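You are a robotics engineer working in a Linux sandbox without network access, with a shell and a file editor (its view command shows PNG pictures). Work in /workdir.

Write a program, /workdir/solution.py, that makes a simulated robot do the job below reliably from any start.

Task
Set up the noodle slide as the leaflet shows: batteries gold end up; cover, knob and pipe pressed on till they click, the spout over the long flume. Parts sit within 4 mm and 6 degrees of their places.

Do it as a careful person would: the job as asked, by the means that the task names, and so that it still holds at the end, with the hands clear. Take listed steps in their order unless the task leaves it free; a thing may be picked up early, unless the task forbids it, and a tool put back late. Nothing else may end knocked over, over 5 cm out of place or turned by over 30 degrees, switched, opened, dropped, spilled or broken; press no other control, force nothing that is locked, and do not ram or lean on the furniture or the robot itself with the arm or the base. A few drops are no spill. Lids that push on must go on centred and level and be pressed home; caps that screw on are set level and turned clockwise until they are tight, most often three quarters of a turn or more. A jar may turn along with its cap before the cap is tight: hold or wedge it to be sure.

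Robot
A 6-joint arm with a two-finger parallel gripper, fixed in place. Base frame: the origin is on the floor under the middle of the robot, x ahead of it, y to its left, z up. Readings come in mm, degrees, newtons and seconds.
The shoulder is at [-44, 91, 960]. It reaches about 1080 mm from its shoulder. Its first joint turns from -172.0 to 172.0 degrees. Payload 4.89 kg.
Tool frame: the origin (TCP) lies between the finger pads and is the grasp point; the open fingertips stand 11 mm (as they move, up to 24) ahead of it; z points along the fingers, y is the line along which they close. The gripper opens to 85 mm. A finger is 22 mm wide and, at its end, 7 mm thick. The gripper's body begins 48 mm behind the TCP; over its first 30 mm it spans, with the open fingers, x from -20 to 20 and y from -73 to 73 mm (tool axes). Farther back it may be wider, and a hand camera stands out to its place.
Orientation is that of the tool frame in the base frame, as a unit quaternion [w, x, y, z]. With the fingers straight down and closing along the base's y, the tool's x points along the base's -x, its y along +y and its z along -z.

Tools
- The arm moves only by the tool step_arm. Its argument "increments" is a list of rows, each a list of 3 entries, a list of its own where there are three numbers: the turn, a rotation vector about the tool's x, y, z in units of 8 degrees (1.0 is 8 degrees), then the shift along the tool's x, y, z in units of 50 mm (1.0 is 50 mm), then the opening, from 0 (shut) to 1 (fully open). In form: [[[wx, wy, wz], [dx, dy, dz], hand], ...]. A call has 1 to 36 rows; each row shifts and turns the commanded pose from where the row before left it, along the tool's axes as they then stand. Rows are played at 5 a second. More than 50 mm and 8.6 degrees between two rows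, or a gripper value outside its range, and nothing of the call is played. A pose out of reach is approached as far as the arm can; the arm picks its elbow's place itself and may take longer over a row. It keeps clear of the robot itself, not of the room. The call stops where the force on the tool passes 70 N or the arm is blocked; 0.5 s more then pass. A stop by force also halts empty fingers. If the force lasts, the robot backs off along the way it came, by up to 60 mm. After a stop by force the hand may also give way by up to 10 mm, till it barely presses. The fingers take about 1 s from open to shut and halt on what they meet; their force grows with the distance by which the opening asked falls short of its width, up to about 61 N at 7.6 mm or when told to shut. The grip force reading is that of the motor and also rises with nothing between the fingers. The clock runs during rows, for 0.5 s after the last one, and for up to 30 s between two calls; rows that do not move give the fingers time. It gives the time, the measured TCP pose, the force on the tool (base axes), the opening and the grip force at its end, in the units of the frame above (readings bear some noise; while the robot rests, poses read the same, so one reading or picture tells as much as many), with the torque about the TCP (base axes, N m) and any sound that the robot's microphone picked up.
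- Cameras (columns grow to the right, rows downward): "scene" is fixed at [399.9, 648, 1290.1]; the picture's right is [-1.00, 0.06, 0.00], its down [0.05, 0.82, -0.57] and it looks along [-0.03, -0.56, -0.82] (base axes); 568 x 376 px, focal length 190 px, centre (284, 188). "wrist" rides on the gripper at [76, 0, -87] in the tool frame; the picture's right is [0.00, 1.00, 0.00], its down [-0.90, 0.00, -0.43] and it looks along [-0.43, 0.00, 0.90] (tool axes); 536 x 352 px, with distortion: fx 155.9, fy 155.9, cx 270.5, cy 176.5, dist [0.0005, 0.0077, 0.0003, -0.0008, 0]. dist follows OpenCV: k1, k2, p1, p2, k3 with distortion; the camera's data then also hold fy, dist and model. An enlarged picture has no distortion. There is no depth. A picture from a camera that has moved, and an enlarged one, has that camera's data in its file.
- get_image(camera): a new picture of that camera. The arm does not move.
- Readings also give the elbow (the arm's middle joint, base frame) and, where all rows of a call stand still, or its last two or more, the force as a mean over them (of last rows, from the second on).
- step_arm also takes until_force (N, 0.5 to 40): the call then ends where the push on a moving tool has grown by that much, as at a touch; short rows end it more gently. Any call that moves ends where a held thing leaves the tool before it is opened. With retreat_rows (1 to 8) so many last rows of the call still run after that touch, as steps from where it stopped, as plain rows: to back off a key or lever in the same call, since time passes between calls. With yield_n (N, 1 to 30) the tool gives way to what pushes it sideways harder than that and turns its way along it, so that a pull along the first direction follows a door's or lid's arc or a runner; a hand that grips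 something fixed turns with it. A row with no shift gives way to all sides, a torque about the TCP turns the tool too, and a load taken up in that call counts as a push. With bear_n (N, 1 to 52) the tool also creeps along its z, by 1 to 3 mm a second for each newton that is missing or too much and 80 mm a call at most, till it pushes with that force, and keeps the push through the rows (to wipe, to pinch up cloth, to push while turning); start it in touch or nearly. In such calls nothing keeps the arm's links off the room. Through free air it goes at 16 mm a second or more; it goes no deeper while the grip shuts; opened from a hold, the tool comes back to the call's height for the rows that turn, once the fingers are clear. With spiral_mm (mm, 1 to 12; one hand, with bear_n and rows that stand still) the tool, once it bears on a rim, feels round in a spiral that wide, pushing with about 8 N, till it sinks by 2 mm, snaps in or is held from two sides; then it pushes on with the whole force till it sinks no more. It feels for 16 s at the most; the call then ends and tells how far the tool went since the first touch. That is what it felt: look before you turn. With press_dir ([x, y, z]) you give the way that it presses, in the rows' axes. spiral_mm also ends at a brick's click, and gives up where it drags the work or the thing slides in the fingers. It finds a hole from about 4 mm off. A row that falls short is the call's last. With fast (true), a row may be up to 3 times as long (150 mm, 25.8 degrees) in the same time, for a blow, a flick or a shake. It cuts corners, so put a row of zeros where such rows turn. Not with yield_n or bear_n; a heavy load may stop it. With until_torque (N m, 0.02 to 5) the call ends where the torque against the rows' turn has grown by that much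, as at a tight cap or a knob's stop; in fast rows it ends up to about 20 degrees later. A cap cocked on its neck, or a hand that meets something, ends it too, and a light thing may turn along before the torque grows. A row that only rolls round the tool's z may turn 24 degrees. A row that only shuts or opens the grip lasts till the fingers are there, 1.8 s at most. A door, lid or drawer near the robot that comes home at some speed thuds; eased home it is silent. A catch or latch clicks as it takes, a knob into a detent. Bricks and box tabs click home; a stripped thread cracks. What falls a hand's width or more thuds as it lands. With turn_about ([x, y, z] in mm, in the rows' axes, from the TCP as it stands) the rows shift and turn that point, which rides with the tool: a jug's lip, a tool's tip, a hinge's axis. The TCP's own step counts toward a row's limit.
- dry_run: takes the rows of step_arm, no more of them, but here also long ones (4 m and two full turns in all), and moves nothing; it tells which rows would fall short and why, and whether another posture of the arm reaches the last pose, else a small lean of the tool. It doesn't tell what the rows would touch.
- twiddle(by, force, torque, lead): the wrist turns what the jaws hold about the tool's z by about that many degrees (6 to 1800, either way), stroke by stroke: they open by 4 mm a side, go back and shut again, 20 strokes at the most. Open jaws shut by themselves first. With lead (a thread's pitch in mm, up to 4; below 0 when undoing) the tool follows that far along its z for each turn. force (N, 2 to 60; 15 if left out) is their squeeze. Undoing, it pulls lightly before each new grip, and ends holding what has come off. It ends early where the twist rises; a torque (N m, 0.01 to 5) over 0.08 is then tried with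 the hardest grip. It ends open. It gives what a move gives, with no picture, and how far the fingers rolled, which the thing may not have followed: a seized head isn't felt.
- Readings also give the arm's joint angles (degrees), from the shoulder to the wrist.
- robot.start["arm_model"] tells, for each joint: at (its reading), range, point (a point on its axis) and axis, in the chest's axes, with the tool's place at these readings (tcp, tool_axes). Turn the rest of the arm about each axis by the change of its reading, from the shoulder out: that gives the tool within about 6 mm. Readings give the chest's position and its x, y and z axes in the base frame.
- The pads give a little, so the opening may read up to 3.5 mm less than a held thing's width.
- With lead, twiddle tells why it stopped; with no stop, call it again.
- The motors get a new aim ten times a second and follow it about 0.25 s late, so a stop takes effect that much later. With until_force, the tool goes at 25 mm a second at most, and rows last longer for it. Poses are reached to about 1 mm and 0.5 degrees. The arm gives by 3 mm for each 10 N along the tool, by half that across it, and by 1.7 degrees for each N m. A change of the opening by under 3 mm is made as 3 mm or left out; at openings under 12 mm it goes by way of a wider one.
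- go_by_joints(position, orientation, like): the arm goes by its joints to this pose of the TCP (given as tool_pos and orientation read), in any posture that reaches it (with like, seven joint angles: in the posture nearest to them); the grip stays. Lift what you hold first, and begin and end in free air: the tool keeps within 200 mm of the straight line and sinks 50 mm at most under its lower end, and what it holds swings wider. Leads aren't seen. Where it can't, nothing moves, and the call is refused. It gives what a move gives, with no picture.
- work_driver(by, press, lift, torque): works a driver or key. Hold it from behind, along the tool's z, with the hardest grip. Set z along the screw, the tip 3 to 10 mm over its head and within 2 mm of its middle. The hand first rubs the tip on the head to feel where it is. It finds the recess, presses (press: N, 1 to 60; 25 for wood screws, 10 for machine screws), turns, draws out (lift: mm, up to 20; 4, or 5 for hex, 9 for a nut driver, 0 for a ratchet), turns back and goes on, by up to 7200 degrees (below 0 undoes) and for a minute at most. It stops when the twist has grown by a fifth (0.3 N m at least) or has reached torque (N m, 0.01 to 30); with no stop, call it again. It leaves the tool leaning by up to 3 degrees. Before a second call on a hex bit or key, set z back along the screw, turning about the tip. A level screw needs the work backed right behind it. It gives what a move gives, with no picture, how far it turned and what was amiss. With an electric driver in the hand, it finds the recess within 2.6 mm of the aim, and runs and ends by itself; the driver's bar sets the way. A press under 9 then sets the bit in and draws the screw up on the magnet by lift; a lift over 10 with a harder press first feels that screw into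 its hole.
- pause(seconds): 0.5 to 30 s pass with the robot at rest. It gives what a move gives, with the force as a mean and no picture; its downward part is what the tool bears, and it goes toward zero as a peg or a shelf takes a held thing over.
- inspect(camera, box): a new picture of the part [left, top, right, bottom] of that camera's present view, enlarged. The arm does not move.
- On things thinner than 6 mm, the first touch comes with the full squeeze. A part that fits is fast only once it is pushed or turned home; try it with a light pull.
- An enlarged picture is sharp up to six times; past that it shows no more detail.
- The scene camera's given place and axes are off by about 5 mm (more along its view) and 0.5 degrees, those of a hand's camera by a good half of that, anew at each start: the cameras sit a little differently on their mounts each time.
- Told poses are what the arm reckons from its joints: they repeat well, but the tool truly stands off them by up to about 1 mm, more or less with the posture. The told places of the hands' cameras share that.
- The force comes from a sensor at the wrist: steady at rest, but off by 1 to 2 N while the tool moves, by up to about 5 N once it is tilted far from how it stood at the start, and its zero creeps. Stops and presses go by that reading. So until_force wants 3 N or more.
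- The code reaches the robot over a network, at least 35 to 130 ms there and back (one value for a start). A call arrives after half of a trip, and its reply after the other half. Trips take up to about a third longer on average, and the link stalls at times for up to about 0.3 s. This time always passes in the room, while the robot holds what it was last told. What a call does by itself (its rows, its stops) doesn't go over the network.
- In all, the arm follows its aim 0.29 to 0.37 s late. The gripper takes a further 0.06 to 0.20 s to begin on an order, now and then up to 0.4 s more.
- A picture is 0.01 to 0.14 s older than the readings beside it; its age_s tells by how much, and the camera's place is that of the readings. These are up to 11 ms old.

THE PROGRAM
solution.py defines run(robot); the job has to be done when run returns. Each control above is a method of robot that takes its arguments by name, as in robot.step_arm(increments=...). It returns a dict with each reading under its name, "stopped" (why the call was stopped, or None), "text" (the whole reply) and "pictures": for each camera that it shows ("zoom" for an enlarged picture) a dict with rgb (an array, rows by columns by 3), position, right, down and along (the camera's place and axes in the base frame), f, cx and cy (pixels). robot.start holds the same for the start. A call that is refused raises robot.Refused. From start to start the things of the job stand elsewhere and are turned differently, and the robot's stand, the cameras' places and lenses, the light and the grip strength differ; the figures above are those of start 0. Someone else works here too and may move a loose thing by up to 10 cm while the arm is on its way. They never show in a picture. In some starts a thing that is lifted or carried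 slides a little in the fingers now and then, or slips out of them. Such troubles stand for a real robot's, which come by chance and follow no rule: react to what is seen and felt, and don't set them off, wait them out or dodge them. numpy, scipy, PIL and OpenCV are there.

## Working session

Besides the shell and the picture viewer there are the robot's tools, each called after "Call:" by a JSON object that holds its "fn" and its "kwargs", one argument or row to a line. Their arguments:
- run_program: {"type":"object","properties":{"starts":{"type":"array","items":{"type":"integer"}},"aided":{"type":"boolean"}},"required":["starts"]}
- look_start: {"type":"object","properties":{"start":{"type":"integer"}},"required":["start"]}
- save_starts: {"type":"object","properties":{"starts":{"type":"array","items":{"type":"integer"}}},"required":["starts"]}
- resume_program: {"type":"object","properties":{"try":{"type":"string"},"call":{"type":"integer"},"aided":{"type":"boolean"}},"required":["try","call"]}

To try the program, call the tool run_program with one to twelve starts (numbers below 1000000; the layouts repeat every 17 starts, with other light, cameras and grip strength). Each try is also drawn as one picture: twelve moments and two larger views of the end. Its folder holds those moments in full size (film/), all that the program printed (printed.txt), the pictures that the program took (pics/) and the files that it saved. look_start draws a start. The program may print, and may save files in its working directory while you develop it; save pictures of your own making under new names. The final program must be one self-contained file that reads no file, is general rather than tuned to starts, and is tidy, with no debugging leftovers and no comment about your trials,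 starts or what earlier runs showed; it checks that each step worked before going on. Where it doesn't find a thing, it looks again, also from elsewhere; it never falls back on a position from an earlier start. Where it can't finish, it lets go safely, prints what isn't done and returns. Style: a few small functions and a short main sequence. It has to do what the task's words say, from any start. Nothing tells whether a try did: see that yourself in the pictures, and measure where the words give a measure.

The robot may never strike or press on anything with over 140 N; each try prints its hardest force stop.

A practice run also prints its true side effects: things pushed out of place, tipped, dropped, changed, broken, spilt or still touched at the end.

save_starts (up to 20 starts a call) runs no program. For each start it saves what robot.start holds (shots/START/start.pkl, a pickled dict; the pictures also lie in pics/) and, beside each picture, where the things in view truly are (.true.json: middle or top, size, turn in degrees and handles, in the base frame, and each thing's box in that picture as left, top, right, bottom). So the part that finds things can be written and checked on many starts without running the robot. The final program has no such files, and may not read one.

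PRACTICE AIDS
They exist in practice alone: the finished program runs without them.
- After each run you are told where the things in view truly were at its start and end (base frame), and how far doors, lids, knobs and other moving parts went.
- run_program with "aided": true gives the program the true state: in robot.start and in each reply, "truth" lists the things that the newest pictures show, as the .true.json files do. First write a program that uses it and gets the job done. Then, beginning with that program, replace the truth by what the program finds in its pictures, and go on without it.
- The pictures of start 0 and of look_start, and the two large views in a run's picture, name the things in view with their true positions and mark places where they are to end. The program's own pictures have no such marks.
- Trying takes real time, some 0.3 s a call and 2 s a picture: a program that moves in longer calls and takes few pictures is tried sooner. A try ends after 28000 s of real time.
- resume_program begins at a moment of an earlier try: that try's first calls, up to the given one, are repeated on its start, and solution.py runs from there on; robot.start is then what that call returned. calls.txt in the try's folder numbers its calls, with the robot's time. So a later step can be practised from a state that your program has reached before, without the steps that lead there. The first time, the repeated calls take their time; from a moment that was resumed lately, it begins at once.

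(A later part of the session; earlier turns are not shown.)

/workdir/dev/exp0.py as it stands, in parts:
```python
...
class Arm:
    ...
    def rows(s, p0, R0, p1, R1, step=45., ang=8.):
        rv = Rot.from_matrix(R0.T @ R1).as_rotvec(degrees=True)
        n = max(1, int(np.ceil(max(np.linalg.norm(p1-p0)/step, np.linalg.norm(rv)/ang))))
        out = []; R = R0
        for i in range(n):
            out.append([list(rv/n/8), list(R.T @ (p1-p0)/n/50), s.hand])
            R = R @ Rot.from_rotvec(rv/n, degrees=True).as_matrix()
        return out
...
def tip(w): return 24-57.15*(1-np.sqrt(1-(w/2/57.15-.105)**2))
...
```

View /workdir/v.png

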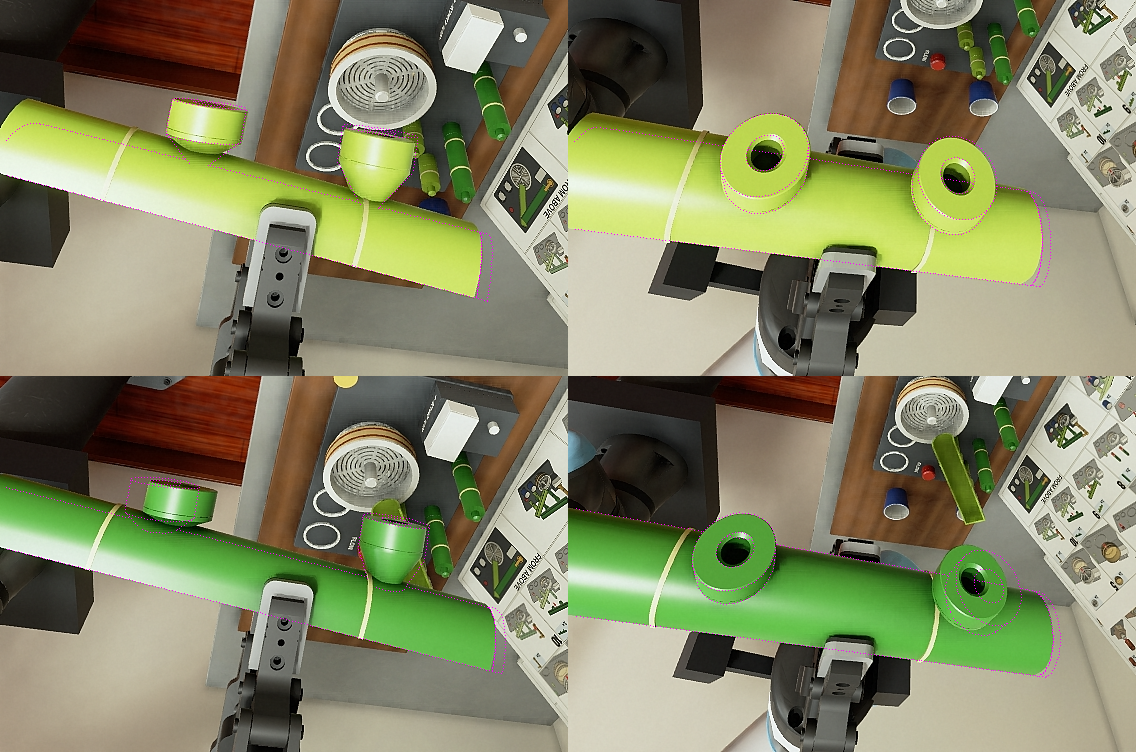

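```bash
cd /workdir
cat > dev/p1_space.py <<'EOF'
"""Sets up the noodle slide in the leaflet's order.

Every part is found by fitting its model to the hand camera's pictures, taken with a grasp that suits both where it
lies and where it goes, measured again in the fingers, seated by feel, and looked at once more in its place.
Lengths are in mm and angles in degrees. A pose is a 4 x 4 matrix in the robot's base frame.
"""
from dataclasses import dataclass
from functools import cached_property
from itertools import product

import cv2
import numpy as np
from scipy import ndimage
from scipy.spatial.transform import Rotation

# ---------------------------------------------------------------- poses

UP = np.array([0., 0., 1.])


class Trouble(Exception):
    """A step didn't go as planned."""


def pose(at=(0, 0, 0), turn=(0, 0, 0)):
    """The pose with this place and this rotation vector."""
    T = np.eye(4)
    T[:3, :3], T[:3, 3] = cv2.Rodrigues(np.radians(np.array(turn, float)))[0], at
    return T


def spin(angle):
    return pose(turn=(0, 0, angle))


def pitch(angle):
    return pose(turn=(0, angle, 0))


def inverse(T):
    back = np.eye(4)
    back[:3, :3], back[:3, 3] = T[:3, :3].T, -T[:3, 3] @ T[:3, :3]
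    return back


def apply(T, points):
    return np.asarray(points, float) @ T[:3, :3].T + T[:3, 3]


def shifted(T, by):
    moved = T.copy()
    moved[:3, 3] += by
    return moved


def turned(T, turn, about):
    return pose(about, turn) @ shifted(T, -np.asarray(about))


def turn_of(T):
    return Rotation.from_matrix(T[:3, :3]).as_rotvec(degrees=True)


def length(v):
    return np.linalg.norm(v, axis=-1)


def angle_between(a, b):
    return np.degrees(np.arctan2(length(np.cross(a, b)), np.dot(a, b)))


def turn_onto(a, b):
    """The shortest turn that brings direction a onto direction b."""
    axis = np.cross(a, b)
    return axis / max(length(axis), 1e-9) * angle_between(a, b)


def heading(v):
    return np.degrees(np.arctan2(v[1], v[0]))


def wrapped(angle):
    return (angle + 180) % 360 - 180


DOWN = pitch(180)
EOF
cat > dev/p2_shapes.py <<'EOF'


# ---------------------------------------------------------------- models of the parts

GREY, WHITE, RED, GOLD, TAN, LIME, GREEN, BLUE, WOOD = range(9)


@dataclass
class Piece:
    """A surface through rings of corners; it faces outward where the rings run anticlockwise and rise."""
    rings: np.ndarray
    colour: int

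    @property
    def corners(self):
        return self.rings.reshape(-1, 3)

    @property
    def faces(self):
        rings, n = self.rings.shape[:2]
        a = np.arange((rings - 1) * n)
        b = a - a % n + (a + 1) % n
        return np.r_[np.c_[a, b, b + n], np.c_[a, b + n, a + n]]


def lathe(colour, profile, at=np.eye(4), sides=24):
    """A round piece from its profile of (radius, height)."""
    a = np.arange(sides) * 2 * np.pi / sides
    rings = [np.c_[np.cos(a), np.sin(a), np.ones(sides)] * (max(r, .01), max(r, .01), z) for r, z in profile]
    return Piece(apply(at, rings), colour)


def block(colour, x, y, z):
    rim = np.array([(x[0], y[0]), (x[1], y[0]), (x[1], y[1]), (x[0], y[1])], float)
    core = rim.mean(0) + (rim - rim.mean(0)) / 1000
    levels = zip((core, rim, rim, core), (z[0], z[0], z[1], z[1]))
    return Piece(np.array([np.c_[ring, np.full(4, level)] for ring, level in levels]), colour)


def peg(colour, x, y, radius, foot, top, bevel=1.):
    profile = [(radius, foot), (radius, top - bevel), (radius - bevel, top), (0, top)]
    return lathe(colour, profile, pose((x, y, 0)), 16)


def ring(x, y, inner, outer):
    return lathe(WHITE, [(outer, 16), (outer, 19.6), (inner, 19.6), (inner, 16)], pose((x, y, 0)), 48)


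def flume(colour, back, front, span):
    """A sloping half pipe, closed at the back, on two sockets that are span apart."""
    a = np.linspace(0, np.pi, 11)
    arc = np.c_[-np.cos(a), -np.sin(a)]
    cuts = [(back, .01, .001), (back, 19, .001), (back + 4, 19, .001), (back + 4, 19, 16), (front, 19, 16),
            (front, 17.51, 17.49)]
    rings = [np.c_[np.full(22, x), np.r_[arc * outer, arc[::-1] * inner]] for x, outer, inner in cuts]
    feet = [lathe(colour, [(6.5, 0), (15, 0), (15, 14), (7, 30 - x * .105)], pose((x, 0, 0)), 20)
            for x in (-span / 2, span / 2)]
    return [Piece(apply(pose((0, 0, 48), (0, 6, 0)), rings), colour), *feet]


def pillar(colour, height):
    body = lathe(colour, [(7, 0), (12, 0), (12, height), (0, height)])
    return [body, peg(colour, 0, 0, 5, height, height + 11, 2)]


class Shape:
    """A rigid model. Its origin is the middle of its foot and its z axis points up when it stands."""

    def __init__(self, pieces):
        self.pieces = pieces
        starts = np.cumsum([0] + [len(p.corners) for p in pieces])
        self.corners = np.vstack([p.corners for p in pieces])
        self.faces = np.vstack([p.faces + start for p, start in zip(pieces, starts)])
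        self.face_colours = np.concatenate([np.full(len(p.faces), p.colour) for p in pieces])
        self.middle = (self.corners.min(0) + self.corners.max(0)) / 2
        self.radius = length(self.corners - self.middle).max()

    @cached_property
    def edges(self):
        """The edges that can show as lines: their ends, their two faces, and whether they are creases."""
        a, b, c = self.corners[self.faces].transpose(1, 0, 2)
        normals = np.cross(b - a, c - a)
        normals /= np.maximum(length(normals), 1e-12)[:, None]
        beside = {}
        for face, (i, j, k) in enumerate(self.faces.tolist()):
            for ends in ((i, j), (j, k), (k, i)):
                beside.setdefault(tuple(sorted(ends)), []).append(face)
        ends, sides = np.array(list(beside)), np.array([(f[0], f[-1]) for f in beside.values()])
        flatness = np.where(sides[:, 0] == sides[:, 1], 0, (normals[sides[:, 0]] * normals[sides[:, 1]]).sum(1))
        keep = (flatness < .9999) & (length(self.corners[ends[:, 0]] - self.corners[ends[:, 1]]) > .3)
        return ends[keep], sides[keep], flatness[keep] < .8

    @cached_property
    def skin(self):
        """Points all over the surface, about 3 mm apart."""
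        points = []
        for a, b, c in self.corners[self.faces]:
            n = int(max(length(b - a), length(c - b), length(a - c)) / 2) + 1
            u, v = np.array([(i, j) for i in range(n + 1) for j in range(n + 1 - i)]).T / n
            points.append(a + u[:, None] * (b - a) + v[:, None] * (c - a))
        points = np.vstack(points)
        return points[np.unique(np.round(points / 2.5), axis=0, return_index=True)[1]]


PLATE, HOUSING = 16, 56
WELLS = [(-149.5, 26), (-118.5, 26)]
LIGHT_PEGS = [(46, 20.6), (108.4, 62.2)]
DARK_PEGS = [(-60, 75), (45, 75)]
CUP_RINGS = [(60, -72), (132, -72)]
BASIN_RING, SHAFT, OUTLET = (-40, -45), (140, 0), (-145, 78)

BASE = Shape([block(GREY, (-170, 170), (-110, 110), (2, PLATE)), block(GREY, (-168, -100), (4, 104), (PLATE, HOUSING)),
              *[lathe(GREY, [(13.75, HOUSING), (0, HOUSING)], pose((*xy, 0))) for xy in WELLS],
              *[peg(LIME, *xy, 6, PLATE, 33, 1.5) for xy in LIGHT_PEGS],
              *[peg(GREEN, *xy, 6, PLATE, 33, 1.5) for xy in DARK_PEGS],
              peg(WHITE, *OUTLET, 6, HOUSING, 68), peg(WHITE, *SHAFT, 3, PLATE, 25.5, .7),
              ring(*BASIN_RING, 47.1, 51.1), *[ring(*xy, 24.1, 28.1) for xy in CUP_RINGS]])
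BATTERY = Shape([lathe(BLUE, [(0, 0), (13, 0), (13, 33)]), lathe(GOLD, [(13, 33), (13, 47.7), (0, 47.7)])])
KNOB = Shape([lathe(RED, [(0, 8), (3.8, 8), (3.8, 0), (13, 0), (13, 16), (11, 18), (0, 18)])])
COVER = Shape([block(WHITE, (-33, 33), (-18, 18), (0, 25.6))])
BASIN = Shape([lathe(TAN, [(0, 0), (45, 0), (45, 5.5), (60, 20), (60, 48), (57, 48), (57, 21), (42, 6), (0, 6)],
                     sides=40)])
STRAINER = Shape([lathe(WHITE, [(0, 0), (48.4, 0), (55, 21.6), (61.2, 21.6), (61.2, 24.5), (52.5, 24.5), (48.8, 2.4),
                                (0, 2.4)], sides=40), peg(WHITE, 0, 0, 8, 2.4, 36, 2)])
SHORT_PILLAR, TALL_PILLAR = Shape(pillar(LIME, 48)), Shape(pillar(GREEN, 105))
SHORT_FLUME, LONG_FLUME = Shape(flume(LIME, -84, 113, 75)), Shape(flume(GREEN, -106, 132, 105))
PIPE = Shape([lathe(GOLD, [(7, 0), (18, 0), (18, 12), (11, 12)]), lathe(GOLD, [(11, 12), (11, 150), (0, 150)]),
              lathe(GOLD, [(7, 10), (7, 53.5), (0, 53.5)], pose((0, 0, 142), (0, 95, 0)), 16)])
CUP = Shape([lathe(BLUE, [(0, 0), (23, 0), (28, 46), (26.7, 46)], sides=32),
             lathe(WHITE, [(26.7, 46), (25, 46), (20.5, 4), (0, 4)], sides=32)])
EOF
cat > dev/p3_arm.py <<'EOF'


# ---------------------------------------------------------------- the arm

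FULL_OPENING = 85.
CAMERA = pose((76, 0, -87)) @ pitch(-25.5) @ spin(90)
WAIST, SIDE_STEP, ARM_SPAN, WRIST_STEP, HAND_LENGTH = np.array([60., 0., 960.]), 134., 817., 100., 242.


def fingertip(opening):
    """How far the fingertips stand ahead of the TCP."""
    return 24 - 57.15 * (1 - np.sqrt(1 - (opening / 114.3 - .105) ** 2))


def finger_boxes(opening):
    """Boxes round the fingers and their links, as (low corner, high corner) in the tool's frame."""
    y, z = opening / 2, fingertip(opening)
    wide = max(y + 32, 70)
    one = np.array([[(-11, y, z - 38), (11, y + 7.5, z)],
                    [(-9, y + 7, z - 40), (9, y + 14.5, z - 5)],
                    [(-14, y + 1, z - 56), (14, y + 22, z - 32)],
                    [(-19, y - 4, z - 58), (19, y + 33, z - 39)],
                    [(-19, y, -48), (19, (y + 33 + wide) / 2, z - 52)],
                    [(-20, 0, -90), (20, wide + 2, -48)]])
    return np.r_[one, np.sort(one * (1, -1, 1), axis=1)]


def hand_boxes(opening):
    """Boxes round the whole hand with its camera."""
    body = [[(-57, -24, -125), (0, 24, -76)], [(0, -16, -125), (100, 16, -76)], [(-40, -40, -290), (40, 40, -86)]]
    return np.r_[finger_boxes(opening), body]


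def box_corners(boxes):
    return np.array([list(product(*box.T)) for box in boxes])


def wrist(tool):
    """For a pose of the tool: the wrist's three joints, how far the arm is stretched, and the last joint's angle."""
    centre = tool[:3, 3] - HAND_LENGTH * tool[:3, 2]
    out = centre - WAIST
    waist = np.arctan2(out[1], out[0]) - np.arcsin(min(1, SIDE_STEP / length(out[:2])))
    side = np.array([-np.sin(waist), np.cos(waist), 0])
    back = np.cross(side, tool[:3, 2])
    back /= length(back)
    joints = np.array([centre, centre + WRIST_STEP * back, centre + WRIST_STEP * back - SIDE_STEP * side])
    return joints, length(joints[2] - WAIST), heading((back @ tool[:3, 0], -back @ tool[:3, 1]))


def lean_of(tool):
    return angle_between(tool[:3, 2], -UP)


def reachable(tool, spare=8):
    joints, stretch, roll = wrist(tool)
    inboard = length(joints[:, :2] - WAIST[:2]).min()
    return stretch < ARM_SPAN - spare and inboard > 190 and abs(roll) < 172 - spare / 2 and lean_of(tool) < 62


def lean_and_yaw(tool):
    """The tool's orientation as a lean from straight down and a yaw that doesn't pass the last joint's stop."""
    lean = turn_onto(-UP, tool[:3, 2])
    yaw = heading(-(pose(turn=-lean) @ tool)[:3, 0])
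    joints, _, roll = wrist(tool)
    expected = heading(joints[2] - WAIST) - roll
    return lean, expected + wrapped(yaw - expected)


def way(start, end, stride=45., swing=8.):
    """Poses along the straight way between two poses of the tool."""
    (lean0, yaw0), (lean1, yaw1) = lean_and_yaw(start), lean_and_yaw(end)
    shift = end[:3, 3] - start[:3, 3]
    steps = int(max(length(shift) / stride, (length(lean1 - lean0) + abs(yaw1 - yaw0)) / swing)) + 1
    return [pose(start[:3, 3] + s * shift, lean0 + s * (lean1 - lean0)) @ spin(yaw0 + s * (yaw1 - yaw0)) @ DOWN
            for s in np.arange(1, steps + 1) / steps]
EOF
cat > dev/collect.py <<'EOF'

import pickle
class A:
    def __init__(s,r): s.r=r; s.take(r.start)
    def take(s,rep):
        q=rep['orientation']; s.T=np.eye(4); s.T[:3,:3]=Rotation.from_quat([*q[1:],q[0]]).as_matrix(); s.T[:3,3]=rep['tool_pos']; s.rep=rep
    def move(s,T):
        P=[s.T]+way(s.T,T); rows=[]
        for a,b in zip(P,P[1:]):
            d=inverse(a)@b; rows.append([list(turn_of(d)/8),list(d[:3,3]/50),1])
        rows+=[[[0,0,0],[0,0,0],1]]*2
        for i in range(0,len(rows),36): s.take(s.r.step_arm(increments=rows[i:i+36]))
        e=inverse(T)@s.T
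        if length(e[:3,3])>4 or s.rep['stopped']: print('err',e[:3,3].round(1),turn_of(e).round(1),s.rep['stopped'],wrist(T)[1:],s.rep['joint angles'])
def vp(P,az,el,dist,off=20):
    rad=heading(P-WAIST)
    for k in np.arange(0,1.01,.1):
        e=el-(el-40)*k; z=az+wrapped(rad-az)*k*.7
        T=pose(P)@spin(z)@pitch(e-90)@pose((0,0,dist))@pitch(25.5-off)@DOWN@pose((-76,0,87))
        if reachable(T) and T[2,3]>915: return T
    print('no vp',P,az,el); 
def run(robot):
    a=A(robot); TT=robot.start['truth']; D=[]
    def shot(tag,P,half):
        q=apply(inverse(a.T@CAMERA),P); u,v=q[:2]/q[2]*155.9+(270.5,176.5); h=min(max(half*155.9/q[2],352/12),176); w=h*536/352
        u=np.clip(u,w,536-w); v=np.clip(v,h,352-h)
        rep=robot.inspect(camera='wrist',box=[u-w,v-h,u+w,v+h]); z=rep['pictures']['zoom']; z.update(tag=tag,T=a.T,w=85); D.append(z)
        for t in rep['truth']:
            if not any(t['name']==o['name'] and length(np.subtract(t['centre'],o['centre']))<10 for o in TT): TT.append(t)
    def see(tag,P,az,el,dist,half,off=20):
        T=vp(np.array(P,float),az,el,dist,off)
        if T is not None:
            if a.T[2,3]<1000 or T[2,3]<1000:
                if a.T[2,3]<960: a.move(shifted(a.T,(0,0,960-a.T[2,3])))
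            a.move(T); shot(tag,P,half)
    a.move(shifted(a.T,(0,0,1100-a.T[2,3])))
    see('first',(600,220,760),0,75,480,330,25)
    b=np.array([t for t in TT if 'base' in t['name']][0]['centre']); b[2]=760
    for az,el in ((0,85),(0,45),(70,55),(150,75),(-70,55),(-120,75)): see('cal',b,az,el,350,140,15)
    for dy in (-380,-180,20,220,420): see('top',b+(0,dy,0),0,85,420,235,25)
    for dy in (420,220,-50,-300): see('obl',b+(0,dy,0),0,50,450,200,20)
    for n in ('battery cover','flow knob','spout pipe','long flume','short flume'):
        t=[t for t in TT if t['name']==n][0]; P=np.array(t['centre']); rad=heading(P-WAIST)
        for az in (-45,45): see(n,P,rad+az,55,300,max(t['size'])/2+35,12)
    pickle.dump((TT,D),open('data.pkl','wb'))
EOF
cat dev/p1_space.py dev/p2_shapes.py dev/p3_arm.py dev/collect.py > solution.py; python3 -c "
from solution import *
print(CAMERA.round(3)); T=pose((320,499,1093))@DOWN; print(wrist(T)); print(lean_and_yaw(pose((500,200,900))@spin(190)@DOWN))
T=vp(np.array([600,200,760.]),0,60,300); print((T@CAMERA).round(2), apply(inverse(T@CAMERA),[600,200,760.]))"
```

```text
[[  0.     -0.903  -0.431  76.   ]
 [  1.      0.      0.      0.   ]
 [  0.     -0.431   0.903 -87.   ]
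 [  0.      0.      0.      1.   ]]
(array([[ 320.        ,  499.        , 1335.        ],
       [ 254.00150456,  423.87211836, 1335.        ],
       [ 354.67286595,  335.43413447, 1335.        ]]), np.float64(583.0721709151584), np.float64(48.70127465924548))
(array([-1.49215716e-22,  8.46244375e-22,  0.00000000e+00]), np.float64(-170.0))
[[-0.00000e+00  6.40000e-01  7.70000e-01  4.50000e+02]
 [ 1.00000e+00  0.00000e+00  0.00000e+00  2.00000e+02]
 [-0.00000e+00  7.70000e-01 -6.40000e-01  1.01981e+03]
 [ 0.00000e+00  0.00000e+00  0.00000e+00  1.00000e+00]] [ 2.84217094e-14 -1.02606043e+02  2.81907786e+02]
```

Call:
{"fn": "run_program", "kwargs": {
  "starts": [0,1,2,5,6,8,9,10,13,14,15,7],
  "aided": true
}}

```text
start 0: the program ran to its end; ended at 99 s after 61 calls; force stops 0; side effects: none; picture: runs/008_start0/film.png
truly, at the start (base frame, mm): noodle slide base middle [685.0, 300.0, 776.0], turned -90.0 degrees; pump battery middle [523.0, 303.0, 767.0], turned 169.0 degrees; dipping cup middle [805.0, 62.0, 765.0], turned -90.0 degrees; tall pillar middle [813.0, 522.0, 800.0], turned -90.0 degrees; short pillar middle [708.0, 520.0, 771.0], turned 0.0 degrees; pump battery middle [560.0, 15.0, 767.0], turned -90.0 degrees; dipping cup middle [704.0, 38.0, 765.0], turned -173.0 degrees; tall pillar middle [751.0, 522.0, 800.0], turned -90.0 degrees; short pillar middle [529.0, 415.0, 771.0], turned -179.0 degrees; noodle basin middle [831.0, -65.0, 766.0], turned 158.0 degrees; noodle strainer middle [640.0, -68.0, 760.0], turned -90.0 degrees; short flume middle [672.0, 618.0, 770.0], turned -180.0 degrees; long flume middle [639.0, 755.0, 766.0], turned 49.0 degrees; battery cover middle [526.0, 193.0, 755.0], turned 9.0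 degrees; flow knob middle [530.0, 85.0, 751.0], turned 157.0 degrees; spout pipe middle [611.0, 516.0, 755.0], turned 92.0 degrees
truly, at the end (base frame, mm): noodle slide base middle [685.0, 300.0, 776.0], turned -90.0 degrees; pump battery middle [523.0, 303.0, 767.0], turned 169.0 degrees; dipping cup middle [805.0, 62.0, 765.0], turned -90.0 degrees; tall pillar middle [813.0, 522.0, 800.0], turned -90.0 degrees; short pillar middle [708.0, 520.0, 771.0], turned 0.0 degrees; pump battery middle [560.0, 15.0, 767.0], turned -90.0 degrees; dipping cup middle [704.0, 38.0, 765.0], turned -173.0 degrees; tall pillar middle [751.0, 522.0, 800.0], turned -90.0 degrees; short pillar middle [529.0, 415.0, 771.0], turned -179.0 degrees; noodle basin middle [831.0, -65.0, 766.0], turned 158.0 degrees; noodle strainer middle [640.0, -68.0, 760.0], turned -90.0 degrees; short flume middle [672.0, 618.0, 770.0], turned -180.0 degrees; long flume middle [639.0, 755.0, 766.0], turned 49.0 degrees; battery cover middle [526.0, 193.0, 755.0], turned 9.0 degrees; flow knob middle [530.0, 85.0, 751.0], turned 157.0 degrees; spout pipe middle [611.0, 516.0, 755.0], turned 92.0 degrees

start 1: the program ran to its end; ended at 84 s after 51 calls; force stops 0; side effects: none; picture: runs/008_start1/film.png
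truly, at the start (base frame, mm): noodle slide base middle [635.0, 300.0, 776.0], turned -90.0 degrees; pump battery middle [503.0, 87.0, 767.0], turned 160.0 degrees; dipping cup middle [755.0, 62.0, 765.0], turned -90.0 degrees; tall pillar middle [763.0, 522.0, 800.0], turned -90.0 degrees; short pillar middle [476.0, 458.0, 771.0], turned -162.0 degrees; pump battery middle [481.0, -17.0, 767.0], turned 57.0 degrees; dipping cup middle [665.0, 62.0, 765.0], turned -90.0 degrees; tall pillar middle [701.0, 522.0, 800.0], turned -90.0 degrees; short pillar middle [577.0, 522.0, 771.0], turned -90.0 degrees; noodle basin middle [760.0, -74.0, 766.0], turned -91.0 degrees; noodle strainer middle [590.0, -68.0, 760.0], turned -90.0 degrees; short flume middle [622.0, 618.0, 770.0], turned -180.0 degrees; long flume middle [740.0, 714.0, 772.0], turned -23.0 degrees; battery cover middle [585.0, 40.0, 755.0], turned 164.0 degrees; flow knob middle [454.0, -84.0, 743.0], turned -78.0 degrees; spout pipe middle [518.0, 528.0, 750.0], turned -82.0 degrees
truly, at the end (base frame, mm): noodle slide base middle [635.0, 300.0, 776.0], turned -90.0 degrees; pump battery middle [503.0, 87.0, 767.0], turned 160.0 degrees; tall pillar middle [763.0, 522.0, 800.0], turned -90.0 degrees; short pillar middle [476.0, 458.0, 771.0], turned -162.0 degrees; pump battery middle [481.0, -17.0, 767.0], turned 57.0 degrees; tall pillar middle [701.0, 522.0, 800.0], turned -90.0 degrees; short pillar middle [577.0, 522.0, 771.0], turned -90.0 degrees; noodle basin middle [760.0, -74.0, 766.0], turned -91.0 degrees; noodle strainer middle [590.0, -68.0, 760.0], turned -90.0 degrees; short flume middle [622.0, 618.0, 770.0], turned -180.0 degrees; long flume middle [740.0, 714.0, 772.0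], turned -23.0 degrees; battery cover middle [585.0, 40.0, 755.0], turned 164.0 degrees; flow knob middle [454.0, -84.0, 743.0], turned -78.0 degrees; spout pipe middle [518.0, 528.0, 750.0], turned -82.0 degrees; pastry board middle [635.0, 300.0, 736.0], turned -90.0 degrees; noodle slide leaflet middle [915.0, 300.0, 863.0], turned -90.0 degrees
no vp [635.   0. 760.] 0 50
no vp [454. -84. 743.] -57.035156773079464 55
no vp [454. -84. 743.] 32.964843226920536 55

start 2: the program ran to its end; ended at 94 s after 55 calls; force stops 0; side effects: none; picture: runs/008_start2/film.png
truly, at the start (base frame, mm): noodle slide base middle [635.0, 200.0, 776.0], turned -90.0 degrees; pump battery middle [499.0, -56.0, 767.0], turned 152.0 degrees; dipping cup middle [841.0, -91.0, 753.0], turned 113.0 degrees; tall pillar middle [763.0, 422.0, 800.0], turned -90.0 degrees; short pillar middle [639.0, 422.0, 771.0], turned -90.0 degrees; pump battery middle [474.0, 80.0, 767.0], turned 99.0 degrees; dipping cup middle [656.0, -34.0, 765.0], turned 56.0 degrees; tall pillar middle [701.0, 422.0, 800.0], turned -90.0 degrees; short pillar middle [602.0, 421.0, 771.0], turned 94.0 degrees; noodle basin middle [727.0, -165.0, 766.0], turned -90.0 degrees; noodle strainer middle [506.0, -172.0, 760.0], turned -40.0 degrees; short flume middle [622.0, 518.0, 770.0], turned 180.0 degrees; long flume middle [633.0, 595.0, 772.0], turned 180.0 degrees; battery cover middle [583.0, -40.0, 755.0], turned -90.0 degrees; flow knob middle [496.0, 128.0, 751.0], turned -173.0 degrees; spout pipe middle [491.0, 339.0, 750.0], turned -53.0 degrees
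truly, at the end (base frame, mm): noodle slide base middle [635.0, 200.0, 776.0], turned -90.0 degrees; pump battery middle [499.0, -56.0, 767.0], turned 152.0 degrees; dipping cup middle [841.0, -91.0, 753.0], turned 113.0 degrees; tall pillar middle [763.0, 422.0, 800.0], turned -90.0 degrees; short pillar middle [639.0, 422.0, 771.0], turned -90.0 degrees; pump battery middle [474.0, 80.0, 767.0], turned 99.0 degrees; dipping cup middle [656.0, -34.0, 765.0], turned 56.0 degrees; tall pillar middle [701.0, 422.0, 800.0], turned -90.0 degrees; short pillar middle [602.0, 421.0, 771.0], turned 94.0 degrees; noodle basin middle [727.0, -165.0, 766.0], turned -90.0 degrees; noodle strainer middle [506.0, -172.0, 760.0], turned -40.0 degrees; short flume middle [622.0, 518.0, 770.0], turned 180.0 degrees; long flume middle [633.0, 595.0, 772.0], turned 180.0 degrees; battery cover middle [583.0, -40.0, 755.0], turned -90.0 degrees; flow knob middle [496.0, 128.0, 751.0], turned -173.0 degrees; spout pipe middle [491.0, 339.0, 750.0], turned -53.0 degrees
no vp [635. 150. 760.] 0 50
no vp [ 635. -100.  760.] 0 50

start 5: the program ran to its end; ended at 83 s after 52 calls; force stops 0; side effects: none; picture: runs/008_start5/film.png
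truly, at the start (base frame, mm): noodle slide base middle [635.0, 250.0, 776.0], turned -90.0 degrees; pump battery middle [486.0, 40.0, 767.0], turned 43.0 degrees; dipping cup middle [775.0, -7.0, 765.0], turned -179.0 degrees; tall pillar middle [763.0, 472.0, 800.0], turned -90.0 degrees; short pillar middle [537.0, 451.0, 771.0], turned 164.0 degrees; pump battery middle [579.0, 42.0, 767.0], turned 145.0 degrees; dipping cup middle [685.0, 27.0, 765.0], turned -161.0 degrees; tall pillar middle [701.0, 472.0, 800.0], turned -90.0 degrees; short pillar middle [577.0, 472.0, 771.0], turned -90.0 degrees; noodle basin middle [727.0, -115.0, 766.0], turned -90.0 degrees; noodle strainer middle [560.0, -84.0, 760.0], turned 0.0 degrees; short flume middle [588.0, 571.0, 770.0], turned 15.0 degrees; long flume middle [610.0, 701.0, 769.0], turned -154.0 degrees; battery cover middle [458.0, 137.0, 752.0], turned 39.0 degrees; flow knob middle [456.0, -87.0, 743.0], turned -83.0 degrees; spout pipe middle [452.0, 435.0, 749.0], turned 148.0 degrees
truly, at the end (base frame, mm): noodle slide base middle [635.0, 250.0, 776.0], turned -90.0 degrees; pump battery middle [486.0, 40.0, 767.0], turned 43.0 degrees; dipping cup middle [775.0, -7.0, 765.0], turned -179.0 degrees; tall pillar middle [763.0, 472.0, 800.0], turned -90.0 degrees; short pillar middle [537.0, 451.0, 771.0], turned 164.0 degrees; pump battery middle [579.0, 42.0, 767.0], turned 145.0 degrees; dipping cup middle [685.0, 27.0, 765.0], turned -161.0 degrees; tall pillar middle [701.0, 472.0, 800.0], turned -90.0 degrees; short pillar middle [577.0, 472.0, 771.0], turned -90.0 degrees; noodle basin middle [727.0, -115.0, 766.0], turned -90.0 degrees; noodle strainer middle [560.0, -84.0, 760.0], turned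 0.0 degrees; short flume middle [588.0, 571.0, 770.0], turned 15.0 degrees; long flume middle [610.0, 701.0, 769.0], turned -154.0 degrees; battery cover middle [458.0, 137.0, 752.0], turned 39.0 degrees; flow knob middle [456.0, -87.0, 743.0], turned -83.0 degrees; spout pipe middle [452.0, 435.0, 749.0], turned 148.0 degrees
no vp [635. -50. 760.] 0 50
no vp [456. -87. 743.] -57.3908566606809 55
no vp [456. -87. 743.] 32.6091433393191 55

start 6: the program ran to its end; ended at 94 s after 53 calls; force stops 0; side effects: none; picture: runs/008_start6/film.png
truly, at the start (base frame, mm): noodle slide base middle [585.0, 100.0, 776.0], turned -90.0 degrees; pump battery middle [437.0, 139.0, 767.0], turned -48.0 degrees; dipping cup middle [792.0, -193.0, 753.0], turned 80.0 degrees; tall pillar middle [713.0, 322.0, 800.0], turned -90.0 degrees; short pillar middle [598.0, 339.0, 771.0], turned -132.0 degrees; pump battery middle [426.0, -165.0, 767.0], turned 84.0 degrees; dipping cup middle [615.0, -138.0, 765.0], turned -90.0 degrees; tall pillar middle [651.0, 322.0, 800.0], turned -90.0 degrees; short pillar middle [446.0, 275.0, 771.0], turned 112.0 degrees; noodle basin middle [677.0, -265.0, 766.0], turned -90.0 degrees; noodle strainer middle [540.0, -268.0, 760.0], turned -90.0 degrees; short flume middle [572.0, 418.0, 770.0], turned -180.0 degrees; long flume middle [543.0, 501.0, 772.0], turned 4.0 degrees; battery cover middle [536.0, -169.0, 755.0], turned 9.0 degrees; flow knob middle [435.0, -257.0, 751.0], turned 93.0 degrees; spout pipe middle [444.0, 394.0, 755.0], turned -25.0 degrees
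truly, at the end (base frame, mm): noodle slide base middle [585.0, 100.0, 776.0], turned -90.0 degrees; pump battery middle [437.0, 139.0, 767.0], turned -48.0 degrees; dipping cup middle [792.0, -193.0, 753.0], turned 80.0 degrees; tall pillar middle [713.0, 322.0, 800.0], turned -90.0 degrees; short pillar middle [598.0, 339.0, 771.0], turned -132.0 degrees; pump battery middle [426.0, -165.0, 767.0], turned 84.0 degrees; dipping cup middle [615.0, -138.0, 765.0], turned -90.0 degrees; tall pillar middle [651.0, 322.0, 800.0], turned -90.0 degrees; short pillar middle [446.0, 275.0, 771.0], turned 112.0 degrees; noodle basin middle [677.0, -265.0, 766.0], turned -90.0 degrees; noodle strainer middle [540.0, -268.0, 760.0], turned -90.0 degrees; short flume middle [572.0, 418.0, 770.0], turned -180.0 degrees; long flume middle [543.0, 501.0, 772.0], turned 4.0 degrees; battery cover middle [536.0, -169.0, 755.0], turned 9.0 degrees; flow knob middle [435.0, -257.0, 751.0], turned 93.0 degrees; spout pipe middle [444.0, 394.0, 755.0], turned -25.0 degrees
no vp [585. 100. 760.] 0 45
no vp [585.  50. 760.] 0 50
no vp [ 585. -200.  760.] 0 50

start 8: the program ran to its end; ended at 71 s after 43 calls; force stops 0; side effects: none; picture: runs/008_start8/film.png
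truly, at the start (base frame, mm): noodle slide base middle [585.0, 300.0, 776.0], turned -90.0 degrees; pump battery middle [441.0, 96.0, 767.0], turned -104.0 degrees; dipping cup middle [705.0, 62.0, 765.0], turned -90.0 degrees; tall pillar middle [713.0, 522.0, 800.0], turned -90.0 degrees; short pillar middle [440.0, 391.0, 771.0], turned 58.0 degrees; pump battery middle [544.0, 72.0, 767.0], turned 150.0 degrees; dipping cup middle [615.0, 62.0, 765.0], turned -90.0 degrees; tall pillar middle [651.0, 522.0, 800.0], turned -90.0 degrees; short pillar middle [428.0, 264.0, 771.0], turned 73.0 degrees; noodle basin middle [677.0, -65.0, 766.0], turned -90.0 degrees; noodle strainer middle [540.0, -68.0, 760.0], turned -90.0 degrees; short flume middle [572.0, 618.0, 770.0], turned -180.0 degrees; long flume middle [540.0, 717.0, 772.0], turned -168.0 degrees; battery cover middle [401.0, 187.0, 749.0], turned -89.0 degrees; flow knob middle [453.0, -50.0, 751.0], turned -90.0 degrees; spout pipe middle [460.0, 540.0, 817.0], turned 90.0 degrees
truly, at the end (base frame, mm): noodle slide base middle [585.0, 300.0, 776.0], turned -90.0 degrees; pump battery middle [441.0, 96.0, 767.0], turned -104.0 degrees; tall pillar middle [713.0, 522.0, 800.0], turned -90.0 degrees; short pillar middle [440.0, 391.0, 771.0], turned 58.0 degrees; pump battery middle [544.0, 72.0, 767.0], turned 150.0 degrees; dipping cup middle [615.0, 62.0, 765.0], turned -90.0 degrees; tall pillar middle [651.0, 522.0, 800.0], turned -90.0 degrees; short pillar middle [428.0, 264.0, 771.0], turned 73.0 degrees; noodle strainer middle [540.0, -68.0, 760.0], turned -90.0 degrees; short flume middle [572.0, 618.0, 770.0], turned -180.0 degrees; long flume middle [540.0, 717.0, 772.0], turned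 -168.0 degrees; battery cover middle [401.0, 187.0, 749.0], turned -89.0 degrees; flow knob middle [453.0, -50.0, 751.0], turned -90.0 degrees; spout pipe middle [460.0, 540.0, 817.0], turned 90.0 degrees; pastry board middle [585.0, 300.0, 736.0], turned -90.0 degrees; noodle slide leaflet middle [865.0, 300.0, 863.0], turned -90.0 degrees
no vp [585.   0. 760.] 0 50
no vp [401. 187. 749.] -16.260204708311957 55
no vp [401. 187. 749.] 73.73979529168804 55
no vp [453. -50. 751.] -52.25058610922096 55
no vp [453. -50. 751.] 37.74941389077904 55

start 9: the program ran to its end; ended at 97 s after 57 calls; force stops 0; side effects: none; picture: runs/008_start9/film.png
truly, at the start (base frame, mm): noodle slide base middle [635.0, 250.0, 776.0], turned -90.0 degrees; pump battery middle [494.0, 95.0, 767.0], turned -16.0 degrees; dipping cup middle [755.0, 12.0, 765.0], turned -90.0 degrees; tall pillar middle [763.0, 472.0, 800.0], turned -90.0 degrees; short pillar middle [474.0, 223.0, 771.0], turned 169.0 degrees; pump battery middle [480.0, -32.0, 767.0], turned 180.0 degrees; dipping cup middle [665.0, 12.0, 765.0], turned -90.0 degrees; tall pillar middle [701.0, 472.0, 800.0], turned -90.0 degrees; short pillar middle [483.0, 418.0, 771.0], turned -148.0 degrees; noodle basin middle [727.0, -115.0, 766.0], turned -90.0 degrees; noodle strainer middle [590.0, -118.0, 760.0], turned -90.0 degrees; short flume middle [622.0, 568.0, 770.0], turned -180.0 degrees; long flume middle [633.0, 645.0, 772.0], turned -180.0 degrees; battery cover middle [583.0, 10.0, 755.0], turned -90.0 degrees; flow knob middle [472.0, -119.0, 751.0], turned -102.0 degrees; spout pipe middle [477.0, 483.0, 736.0], turned -26.0 degrees
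truly, at the end (base frame, mm): noodle slide base middle [635.0, 250.0, 776.0], turned -90.0 degrees; pump battery middle [494.0, 95.0, 767.0], turned -16.0 degrees; dipping cup middle [755.0, 12.0, 765.0], turned -90.0 degrees; tall pillar middle [763.0, 472.0, 800.0], turned -90.0 degrees; short pillar middle [474.0, 223.0, 771.0], turned 169.0 degrees; pump battery middle [480.0, -32.0, 767.0], turned 180.0 degrees; dipping cup middle [665.0, 12.0, 765.0], turned -90.0 degrees; tall pillar middle [701.0, 472.0, 800.0], turned -90.0 degrees; short pillar middle [483.0, 418.0, 771.0], turned -148.0 degrees; noodle basin middle [727.0, -115.0, 766.0], turned -90.0 degrees; noodle strainer middle [590.0, -118.0, 760.0], turned -90.0 degrees; short flume middle [622.0, 568.0, 770.0], turned -180.0 degrees; long flume middle [633.0, 645.0, 772.0], turned -180.0 degrees; battery cover middle [583.0, 10.0, 755.0], turned -90.0 degrees; flow knob middle [472.0, -119.0, 751.0], turned -102.0 degrees; spout pipe middle [477.0, 483.0, 736.0], turned -26.0 degrees
no vp [635. -50. 760.] 0 50
err [ 1.7  0.  -3.9] [-0.2 -0.1 -0.4] None (np.float64(456.2715321735833), np.float64(40.52527846761371)) [47.0, 15.5, 0.0, 112.5, 144.2, 104.3, 40.3]

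start 10: the program ran to its end; ended at 83 s after 49 calls; force stops 0; side effects: none; picture: runs/008_start10/film.png
truly, at the start (base frame, mm): noodle slide base middle [535.0, 200.0, 776.0], turned -90.0 degrees; pump battery middle [433.0, -17.0, 767.0], turned -8.0 degrees; dipping cup middle [655.0, -38.0, 765.0], turned -90.0 degrees; tall pillar middle [663.0, 422.0, 800.0], turned -90.0 degrees; short pillar middle [383.0, 422.0, 771.0], turned 95.0 degrees; pump battery middle [387.0, 29.0, 767.0], turned 104.0 degrees; dipping cup middle [565.0, -38.0, 765.0], turned -90.0 degrees; tall pillar middle [601.0, 422.0, 800.0], turned -90.0 degrees; short pillar middle [420.0, 412.0, 771.0], turned 91.0 degrees; noodle basin middle [656.0, -161.0, 766.0], turned -83.0 degrees; noodle strainer middle [490.0, -168.0, 760.0], turned -90.0 degrees; short flume middle [584.0, 483.0, 770.0], turned 5.0 degrees; long flume middle [570.0, 662.0, 766.0], turned 41.0 degrees; battery cover middle [483.0, -40.0, 755.0], turned -90.0 degrees; flow knob middle [403.0, -150.0, 751.0], turned -90.0 degrees; spout pipe middle [351.0, 295.0, 760.0], turned -2.0 degrees
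truly, at the end (base frame, mm): noodle slide base middle [535.0, 200.0, 776.0], turned -90.0 degrees; pump battery middle [433.0, -17.0, 767.0], turned -8.0 degrees; dipping cup middle [655.0, -38.0, 765.0], turned -90.0 degrees; tall pillar middle [663.0, 422.0, 800.0], turned -90.0 degrees; short pillar middle [383.0, 422.0, 771.0], turned 95.0 degrees; pump battery middle [387.0, 29.0, 767.0], turned 104.0 degrees; dipping cup middle [565.0, -38.0, 765.0], turned -90.0 degrees; tall pillar middle [601.0, 422.0, 800.0], turned -90.0 degrees; short pillar middle [420.0, 412.0, 771.0], turned 91.0 degrees; noodle basin middle [656.0, -161.0, 766.0], turned -83.0 degrees; noodle strainer middle [490.0, -168.0, 760.0], turned -90.0 degrees; short flume middle [584.0, 483.0, 770.0], turned 5.0 degrees; long flume middle [570.0, 662.0, 766.0], turned 41.0 degrees; battery cover middle [483.0, -40.0, 755.0], turned -90.0 degrees; spout pipe middle [351.0, 295.0, 760.0], turned -2.0 degrees; pastry board middle [535.0, 200.0, 736.0], turned -90.0 degrees
no vp [535. 200. 760.] 0 45
no vp [535. 150. 760.] 0 50
no vp [ 535. -100.  760.] 0 50
no vp [ 403. -150.  751.] -68.62061422819944 55
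no vp [ 403. -150.  751.] 21.379385771800553 55
err [-10.  -31.    3.5] [-1.1  0.2 -3.2] None (np.float64(273.56089546976864), np.float64(38.71043271650357)) [33.8, -22.9, 0.0, 144.4, 140.1, 100.5, 28.2]
err [ 2.5 -0.2  6.6] [-0.1  0.1 -0.1] None (np.float64(256.9417570413871), np.float64(28.267069756265037)) [33.7, -23.0, 0.0, 144.4, 140.1, 100.4, 28.0]

start 13: the program ran to its end; ended at 106 s after 61 calls; force stops 0; side effects: none; picture: runs/008_start13/film.png
truly, at the start (base frame, mm): noodle slide base middle [691.0, 165.0, 776.0], turned -85.0 degrees; pump battery middle [530.0, 31.0, 767.0], turned 169.0 degrees; dipping cup middle [807.0, -91.0, 765.0], turned -90.0 degrees; tall pillar middle [811.0, 369.0, 800.0], turned -90.0 degrees; short pillar middle [557.0, 373.0, 771.0], turned -41.0 degrees; pump battery middle [551.0, -120.0, 767.0], turned -150.0 degrees; dipping cup middle [717.0, -91.0, 765.0], turned -90.0 degrees; tall pillar middle [749.0, 369.0, 800.0], turned -90.0 degrees; short pillar middle [642.0, 372.0, 771.0], turned 28.0 degrees; noodle basin middle [780.0, -218.0, 766.0], turned -90.0 degrees; noodle strainer middle [643.0, -222.0, 760.0], turned -90.0 degrees; short flume middle [778.0, 433.0, 770.0], turned -178.0 degrees; long flume middle [667.0, 604.0, 766.0], turned 52.0 degrees; battery cover middle [635.0, -94.0, 755.0], turned -90.0 degrees; flow knob middle [550.0, -186.0, 751.0], turned 173.0 degrees; spout pipe middle [541.0, 442.0, 752.0], turned 75.0 degrees
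truly, at the end (base frame, mm): noodle slide base middle [691.0, 165.0, 776.0], turned -85.0 degrees; pump battery middle [530.0, 31.0, 767.0], turned 169.0 degrees; dipping cup middle [807.0, -91.0, 765.0], turned -90.0 degrees; tall pillar middle [811.0, 369.0, 800.0], turned -90.0 degrees; short pillar middle [557.0, 373.0, 771.0], turned -41.0 degrees; pump battery middle [551.0, -120.0, 767.0], turned -150.0 degrees; dipping cup middle [717.0, -91.0, 765.0], turned -90.0 degrees; tall pillar middle [749.0, 369.0, 800.0], turned -90.0 degrees; short pillar middle [642.0, 372.0, 771.0], turned 28.0 degrees; noodle basin middle [780.0, -218.0, 766.0], turned -90.0 degrees; noodle strainer middle [643.0, -222.0, 760.0], turned -90.0 degrees; short flume middle [778.0, 433.0, 770.0], turned -178.0 degrees; long flume middle [667.0, 604.0, 766.0], turned 52.0 degrees; battery cover middle [635.0, -94.0, 755.0], turned -90.0 degrees; flow knob middle [550.0, -186.0, 751.0], turned 173.0 degrees; spout pipe middle [541.0, 442.0, 752.0], turned 75.0 degrees

start 14: the program ran to its end; ended at 76 s after 46 calls; force stops 0; side effects: none; picture: runs/008_start14/film.png
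truly, at the start (base frame, mm): noodle slide base middle [585.0, 200.0, 776.0], turned -90.0 degrees; pump battery middle [485.0, 0.0, 767.0], turned -31.0 degrees; dipping cup middle [769.0, -54.0, 759.0], turned -174.0 degrees; tall pillar middle [713.0, 422.0, 800.0], turned -90.0 degrees; short pillar middle [433.0, 555.0, 771.0], turned -140.0 degrees; pump battery middle [460.0, -85.0, 767.0], turned -90.0 degrees; dipping cup middle [577.0, -41.0, 765.0], turned 24.0 degrees; tall pillar middle [651.0, 422.0, 800.0], turned -90.0 degrees; short pillar middle [428.0, 333.0, 771.0], turned 90.0 degrees; noodle basin middle [677.0, -165.0, 766.0], turned -90.0 degrees; noodle strainer middle [540.0, -168.0, 760.0], turned -90.0 degrees; short flume middle [572.0, 518.0, 770.0], turned -180.0 degrees; long flume middle [575.0, 608.0, 772.0], turned 2.0 degrees; battery cover middle [413.0, 86.0, 753.0], turned -41.0 degrees; flow knob middle [435.0, 159.0, 751.0], turned -131.0 degrees; spout pipe middle [429.0, 420.0, 736.0], turned 48.0 degrees
truly, at the end (base frame, mm): noodle slide base middle [585.0, 200.0, 776.0], turned -90.0 degrees; pump battery middle [485.0, 0.0, 767.0], turned -31.0 degrees; dipping cup middle [769.0, -54.0, 759.0], turned -174.0 degrees; tall pillar middle [713.0, 422.0, 800.0], turned -90.0 degrees; short pillar middle [433.0, 555.0, 771.0], turned -140.0 degrees; pump battery middle [460.0, -85.0, 767.0], turned -90.0 degrees; dipping cup middle [577.0, -41.0, 765.0], turned 24.0 degrees; tall pillar middle [651.0, 422.0, 800.0], turned -90.0 degrees; short pillar middle [428.0, 333.0, 771.0], turned 90.0 degrees; noodle basin middle [677.0, -165.0, 766.0], turned -90.0 degrees; noodle strainer middle [540.0, -168.0, 760.0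], turned -90.0 degrees; short flume middle [572.0, 518.0, 770.0], turned -180.0 degrees; long flume middle [575.0, 608.0, 772.0], turned 2.0 degrees; battery cover middle [413.0, 86.0, 753.0], turned -41.0 degrees; flow knob middle [435.0, 159.0, 751.0], turned -131.0 degrees; spout pipe middle [429.0, 420.0, 736.0], turned 48.0 degrees
no vp [585. 150. 760.] 0 50
no vp [ 585. -100.  760.] 0 50
no vp [413.  86. 753.] -31.30798604560735 55
no vp [413.  86. 753.] 58.69201395439265 55
no vp [435. 159. 751.] 67.97694450318875 55

start 15: the program ran to its end; ended at 84 s after 47 calls; force stops 0; side effects: none; picture: runs/008_start15/film.png
truly, at the start (base frame, mm): noodle slide base middle [585.0, 150.0, 776.0], turned -90.0 degrees; pump battery middle [443.0, -58.0, 767.0], turned -28.0 degrees; dipping cup middle [705.0, -88.0, 765.0], turned -90.0 degrees; tall pillar middle [713.0, 372.0, 800.0], turned -90.0 degrees; short pillar middle [445.0, 377.0, 771.0], turned 134.0 degrees; pump battery middle [435.0, 2.0, 767.0], turned 76.0 degrees; dipping cup middle [556.0, -92.0, 765.0], turned -45.0 degrees; tall pillar middle [651.0, 372.0, 800.0], turned -90.0 degrees; short pillar middle [527.0, 372.0, 771.0], turned -90.0 degrees; noodle basin middle [677.0, -215.0, 766.0], turned -90.0 degrees; noodle strainer middle [540.0, -218.0, 760.0], turned -90.0 degrees; short flume middle [517.0, 474.0, 770.0], turned 174.0 degrees; long flume middle [583.0, 545.0, 772.0], turned 180.0 degrees; battery cover middle [405.0, 145.0, 750.0], turned -89.0 degrees; flow knob middle [434.0, -179.0, 751.0], turned -91.0 degrees; spout pipe middle [404.0, 298.0, 750.0], turned 141.0 degrees
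truly, at the end (base frame, mm): noodle slide base middle [585.0, 150.0, 776.0], turned -90.0 degrees; pump battery middle [443.0, -58.0, 767.0], turned -28.0 degrees; tall pillar middle [713.0, 372.0, 800.0], turned -90.0 degrees; short pillar middle [445.0, 377.0, 771.0], turned 134.0 degrees; pump battery middle [435.0, 2.0, 767.0], turned 76.0 degrees; dipping cup middle [556.0, -92.0, 765.0], turned -45.0 degrees; tall pillar middle [651.0, 372.0, 800.0], turned -90.0 degrees; short pillar middle [527.0, 372.0, 771.0], turned -90.0 degrees; noodle basin middle [677.0, -215.0, 766.0], turned -90.0 degrees; noodle strainer middle [540.0, -218.0, 760.0], turned -90.0 degrees; short flume middle [517.0, 474.0, 770.0], turned 174.0 degrees; long flume middle [583.0, 545.0, 772.0], turned 180.0 degrees; battery cover middle [405.0, 145.0, 750.0], turned -89.0 degrees; flow knob middle [434.0, -179.0, 751.0], turned -91.0 degrees; spout pipe middle [404.0, 298.0, 750.0], turned 141.0 degrees; pastry board middle [585.0, 150.0, 736.0], turned -90.0 degrees
no vp [585. 150. 760.] 0 45
no vp [585. 100. 760.] 0 50
no vp [ 585. -150.  760.] 0 50
no vp [405. 145. 750.] -22.203478532057392 55
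no vp [405. 145. 750.] 67.79652146794261 55

start 7: the program ran to its end; ended at 81 s after 48 calls; force stops 0; side effects: none; picture: runs/008_start7/film.png
truly, at the start (base frame, mm): noodle slide base middle [531.0, 318.0, 776.0], turned -90.0 degrees; pump battery middle [396.0, 118.0, 767.0], turned -1.0 degrees; dipping cup middle [653.0, 81.0, 765.0], turned -90.0 degrees; tall pillar middle [657.0, 541.0, 800.0], turned -90.0 degrees; short pillar middle [546.0, 520.0, 771.0], turned 139.0 degrees; pump battery middle [382.0, 4.0, 767.0], turned -52.0 degrees; dipping cup middle [563.0, 80.0, 765.0], turned -90.0 degrees; tall pillar middle [595.0, 540.0, 800.0], turned -90.0 degrees; short pillar middle [442.0, 536.0, 771.0], turned 53.0 degrees; noodle basin middle [683.0, -46.0, 766.0], turned -117.0 degrees; noodle strainer middle [489.0, -51.0, 760.0], turned -90.0 degrees; short flume middle [596.0, 609.0, 770.0], turned -172.0 degrees; long flume middle [527.0, 716.0, 772.0], turned 3.0 degrees; battery cover middle [463.0, 76.0, 755.0], turned -74.0 degrees; flow knob middle [374.0, 173.0, 751.0], turned 52.0 degrees; spout pipe middle [366.0, 503.0, 752.0], turned 112.0 degrees
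truly, at the end (base frame, mm): noodle slide base middle [531.0, 318.0, 776.0], turned -90.0 degrees; pump battery middle [396.0, 118.0, 767.0], turned -1.0 degrees; dipping cup middle [653.0, 81.0, 765.0], turned -90.0 degrees; tall pillar middle [657.0, 541.0, 800.0], turned -90.0 degrees; short pillar middle [546.0, 520.0, 771.0], turned 139.0 degrees; pump battery middle [382.0, 4.0, 767.0], turned -52.0 degrees; dipping cup middle [563.0, 80.0, 765.0], turned -90.0 degrees; tall pillar middle [595.0, 540.0, 800.0], turned -90.0 degrees; short pillar middle [442.0, 536.0, 771.0], turned 53.0 degrees; noodle basin middle [683.0, -46.0, 766.0], turned -117.0 degrees; noodle strainer middle [489.0, -51.0, 760.0], turned -90.0 degrees; short flume middle [596.0, 609.0, 770.0], turned -172.0 degrees; long flume middle [527.0, 716.0, 772.0], turned 3.0 degrees; battery cover middle [463.0, 76.0, 755.0], turned -74.0 degrees; flow knob middle [374.0, 173.0, 751.0], turned 52.0 degrees; spout pipe middle [366.0, 503.0, 752.0], turned 112.0 degrees
err [-0.3 42.2 -0.1] [0.  0.2 0. ] None (np.float64(328.72172966343766), np.float64(29.18517497645636)) [40.4, -18.8, 0.0, 128.5, 137.1, 111.4, 35.0]
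no vp [531.  18. 760.] 0 50
no vp [463.  76. 755.] 55.679731715581454 55
no vp [374. 173. 751.] -16.147195427811305 55
no vp [374. 173. 751.] 73.85280457218869 55
```

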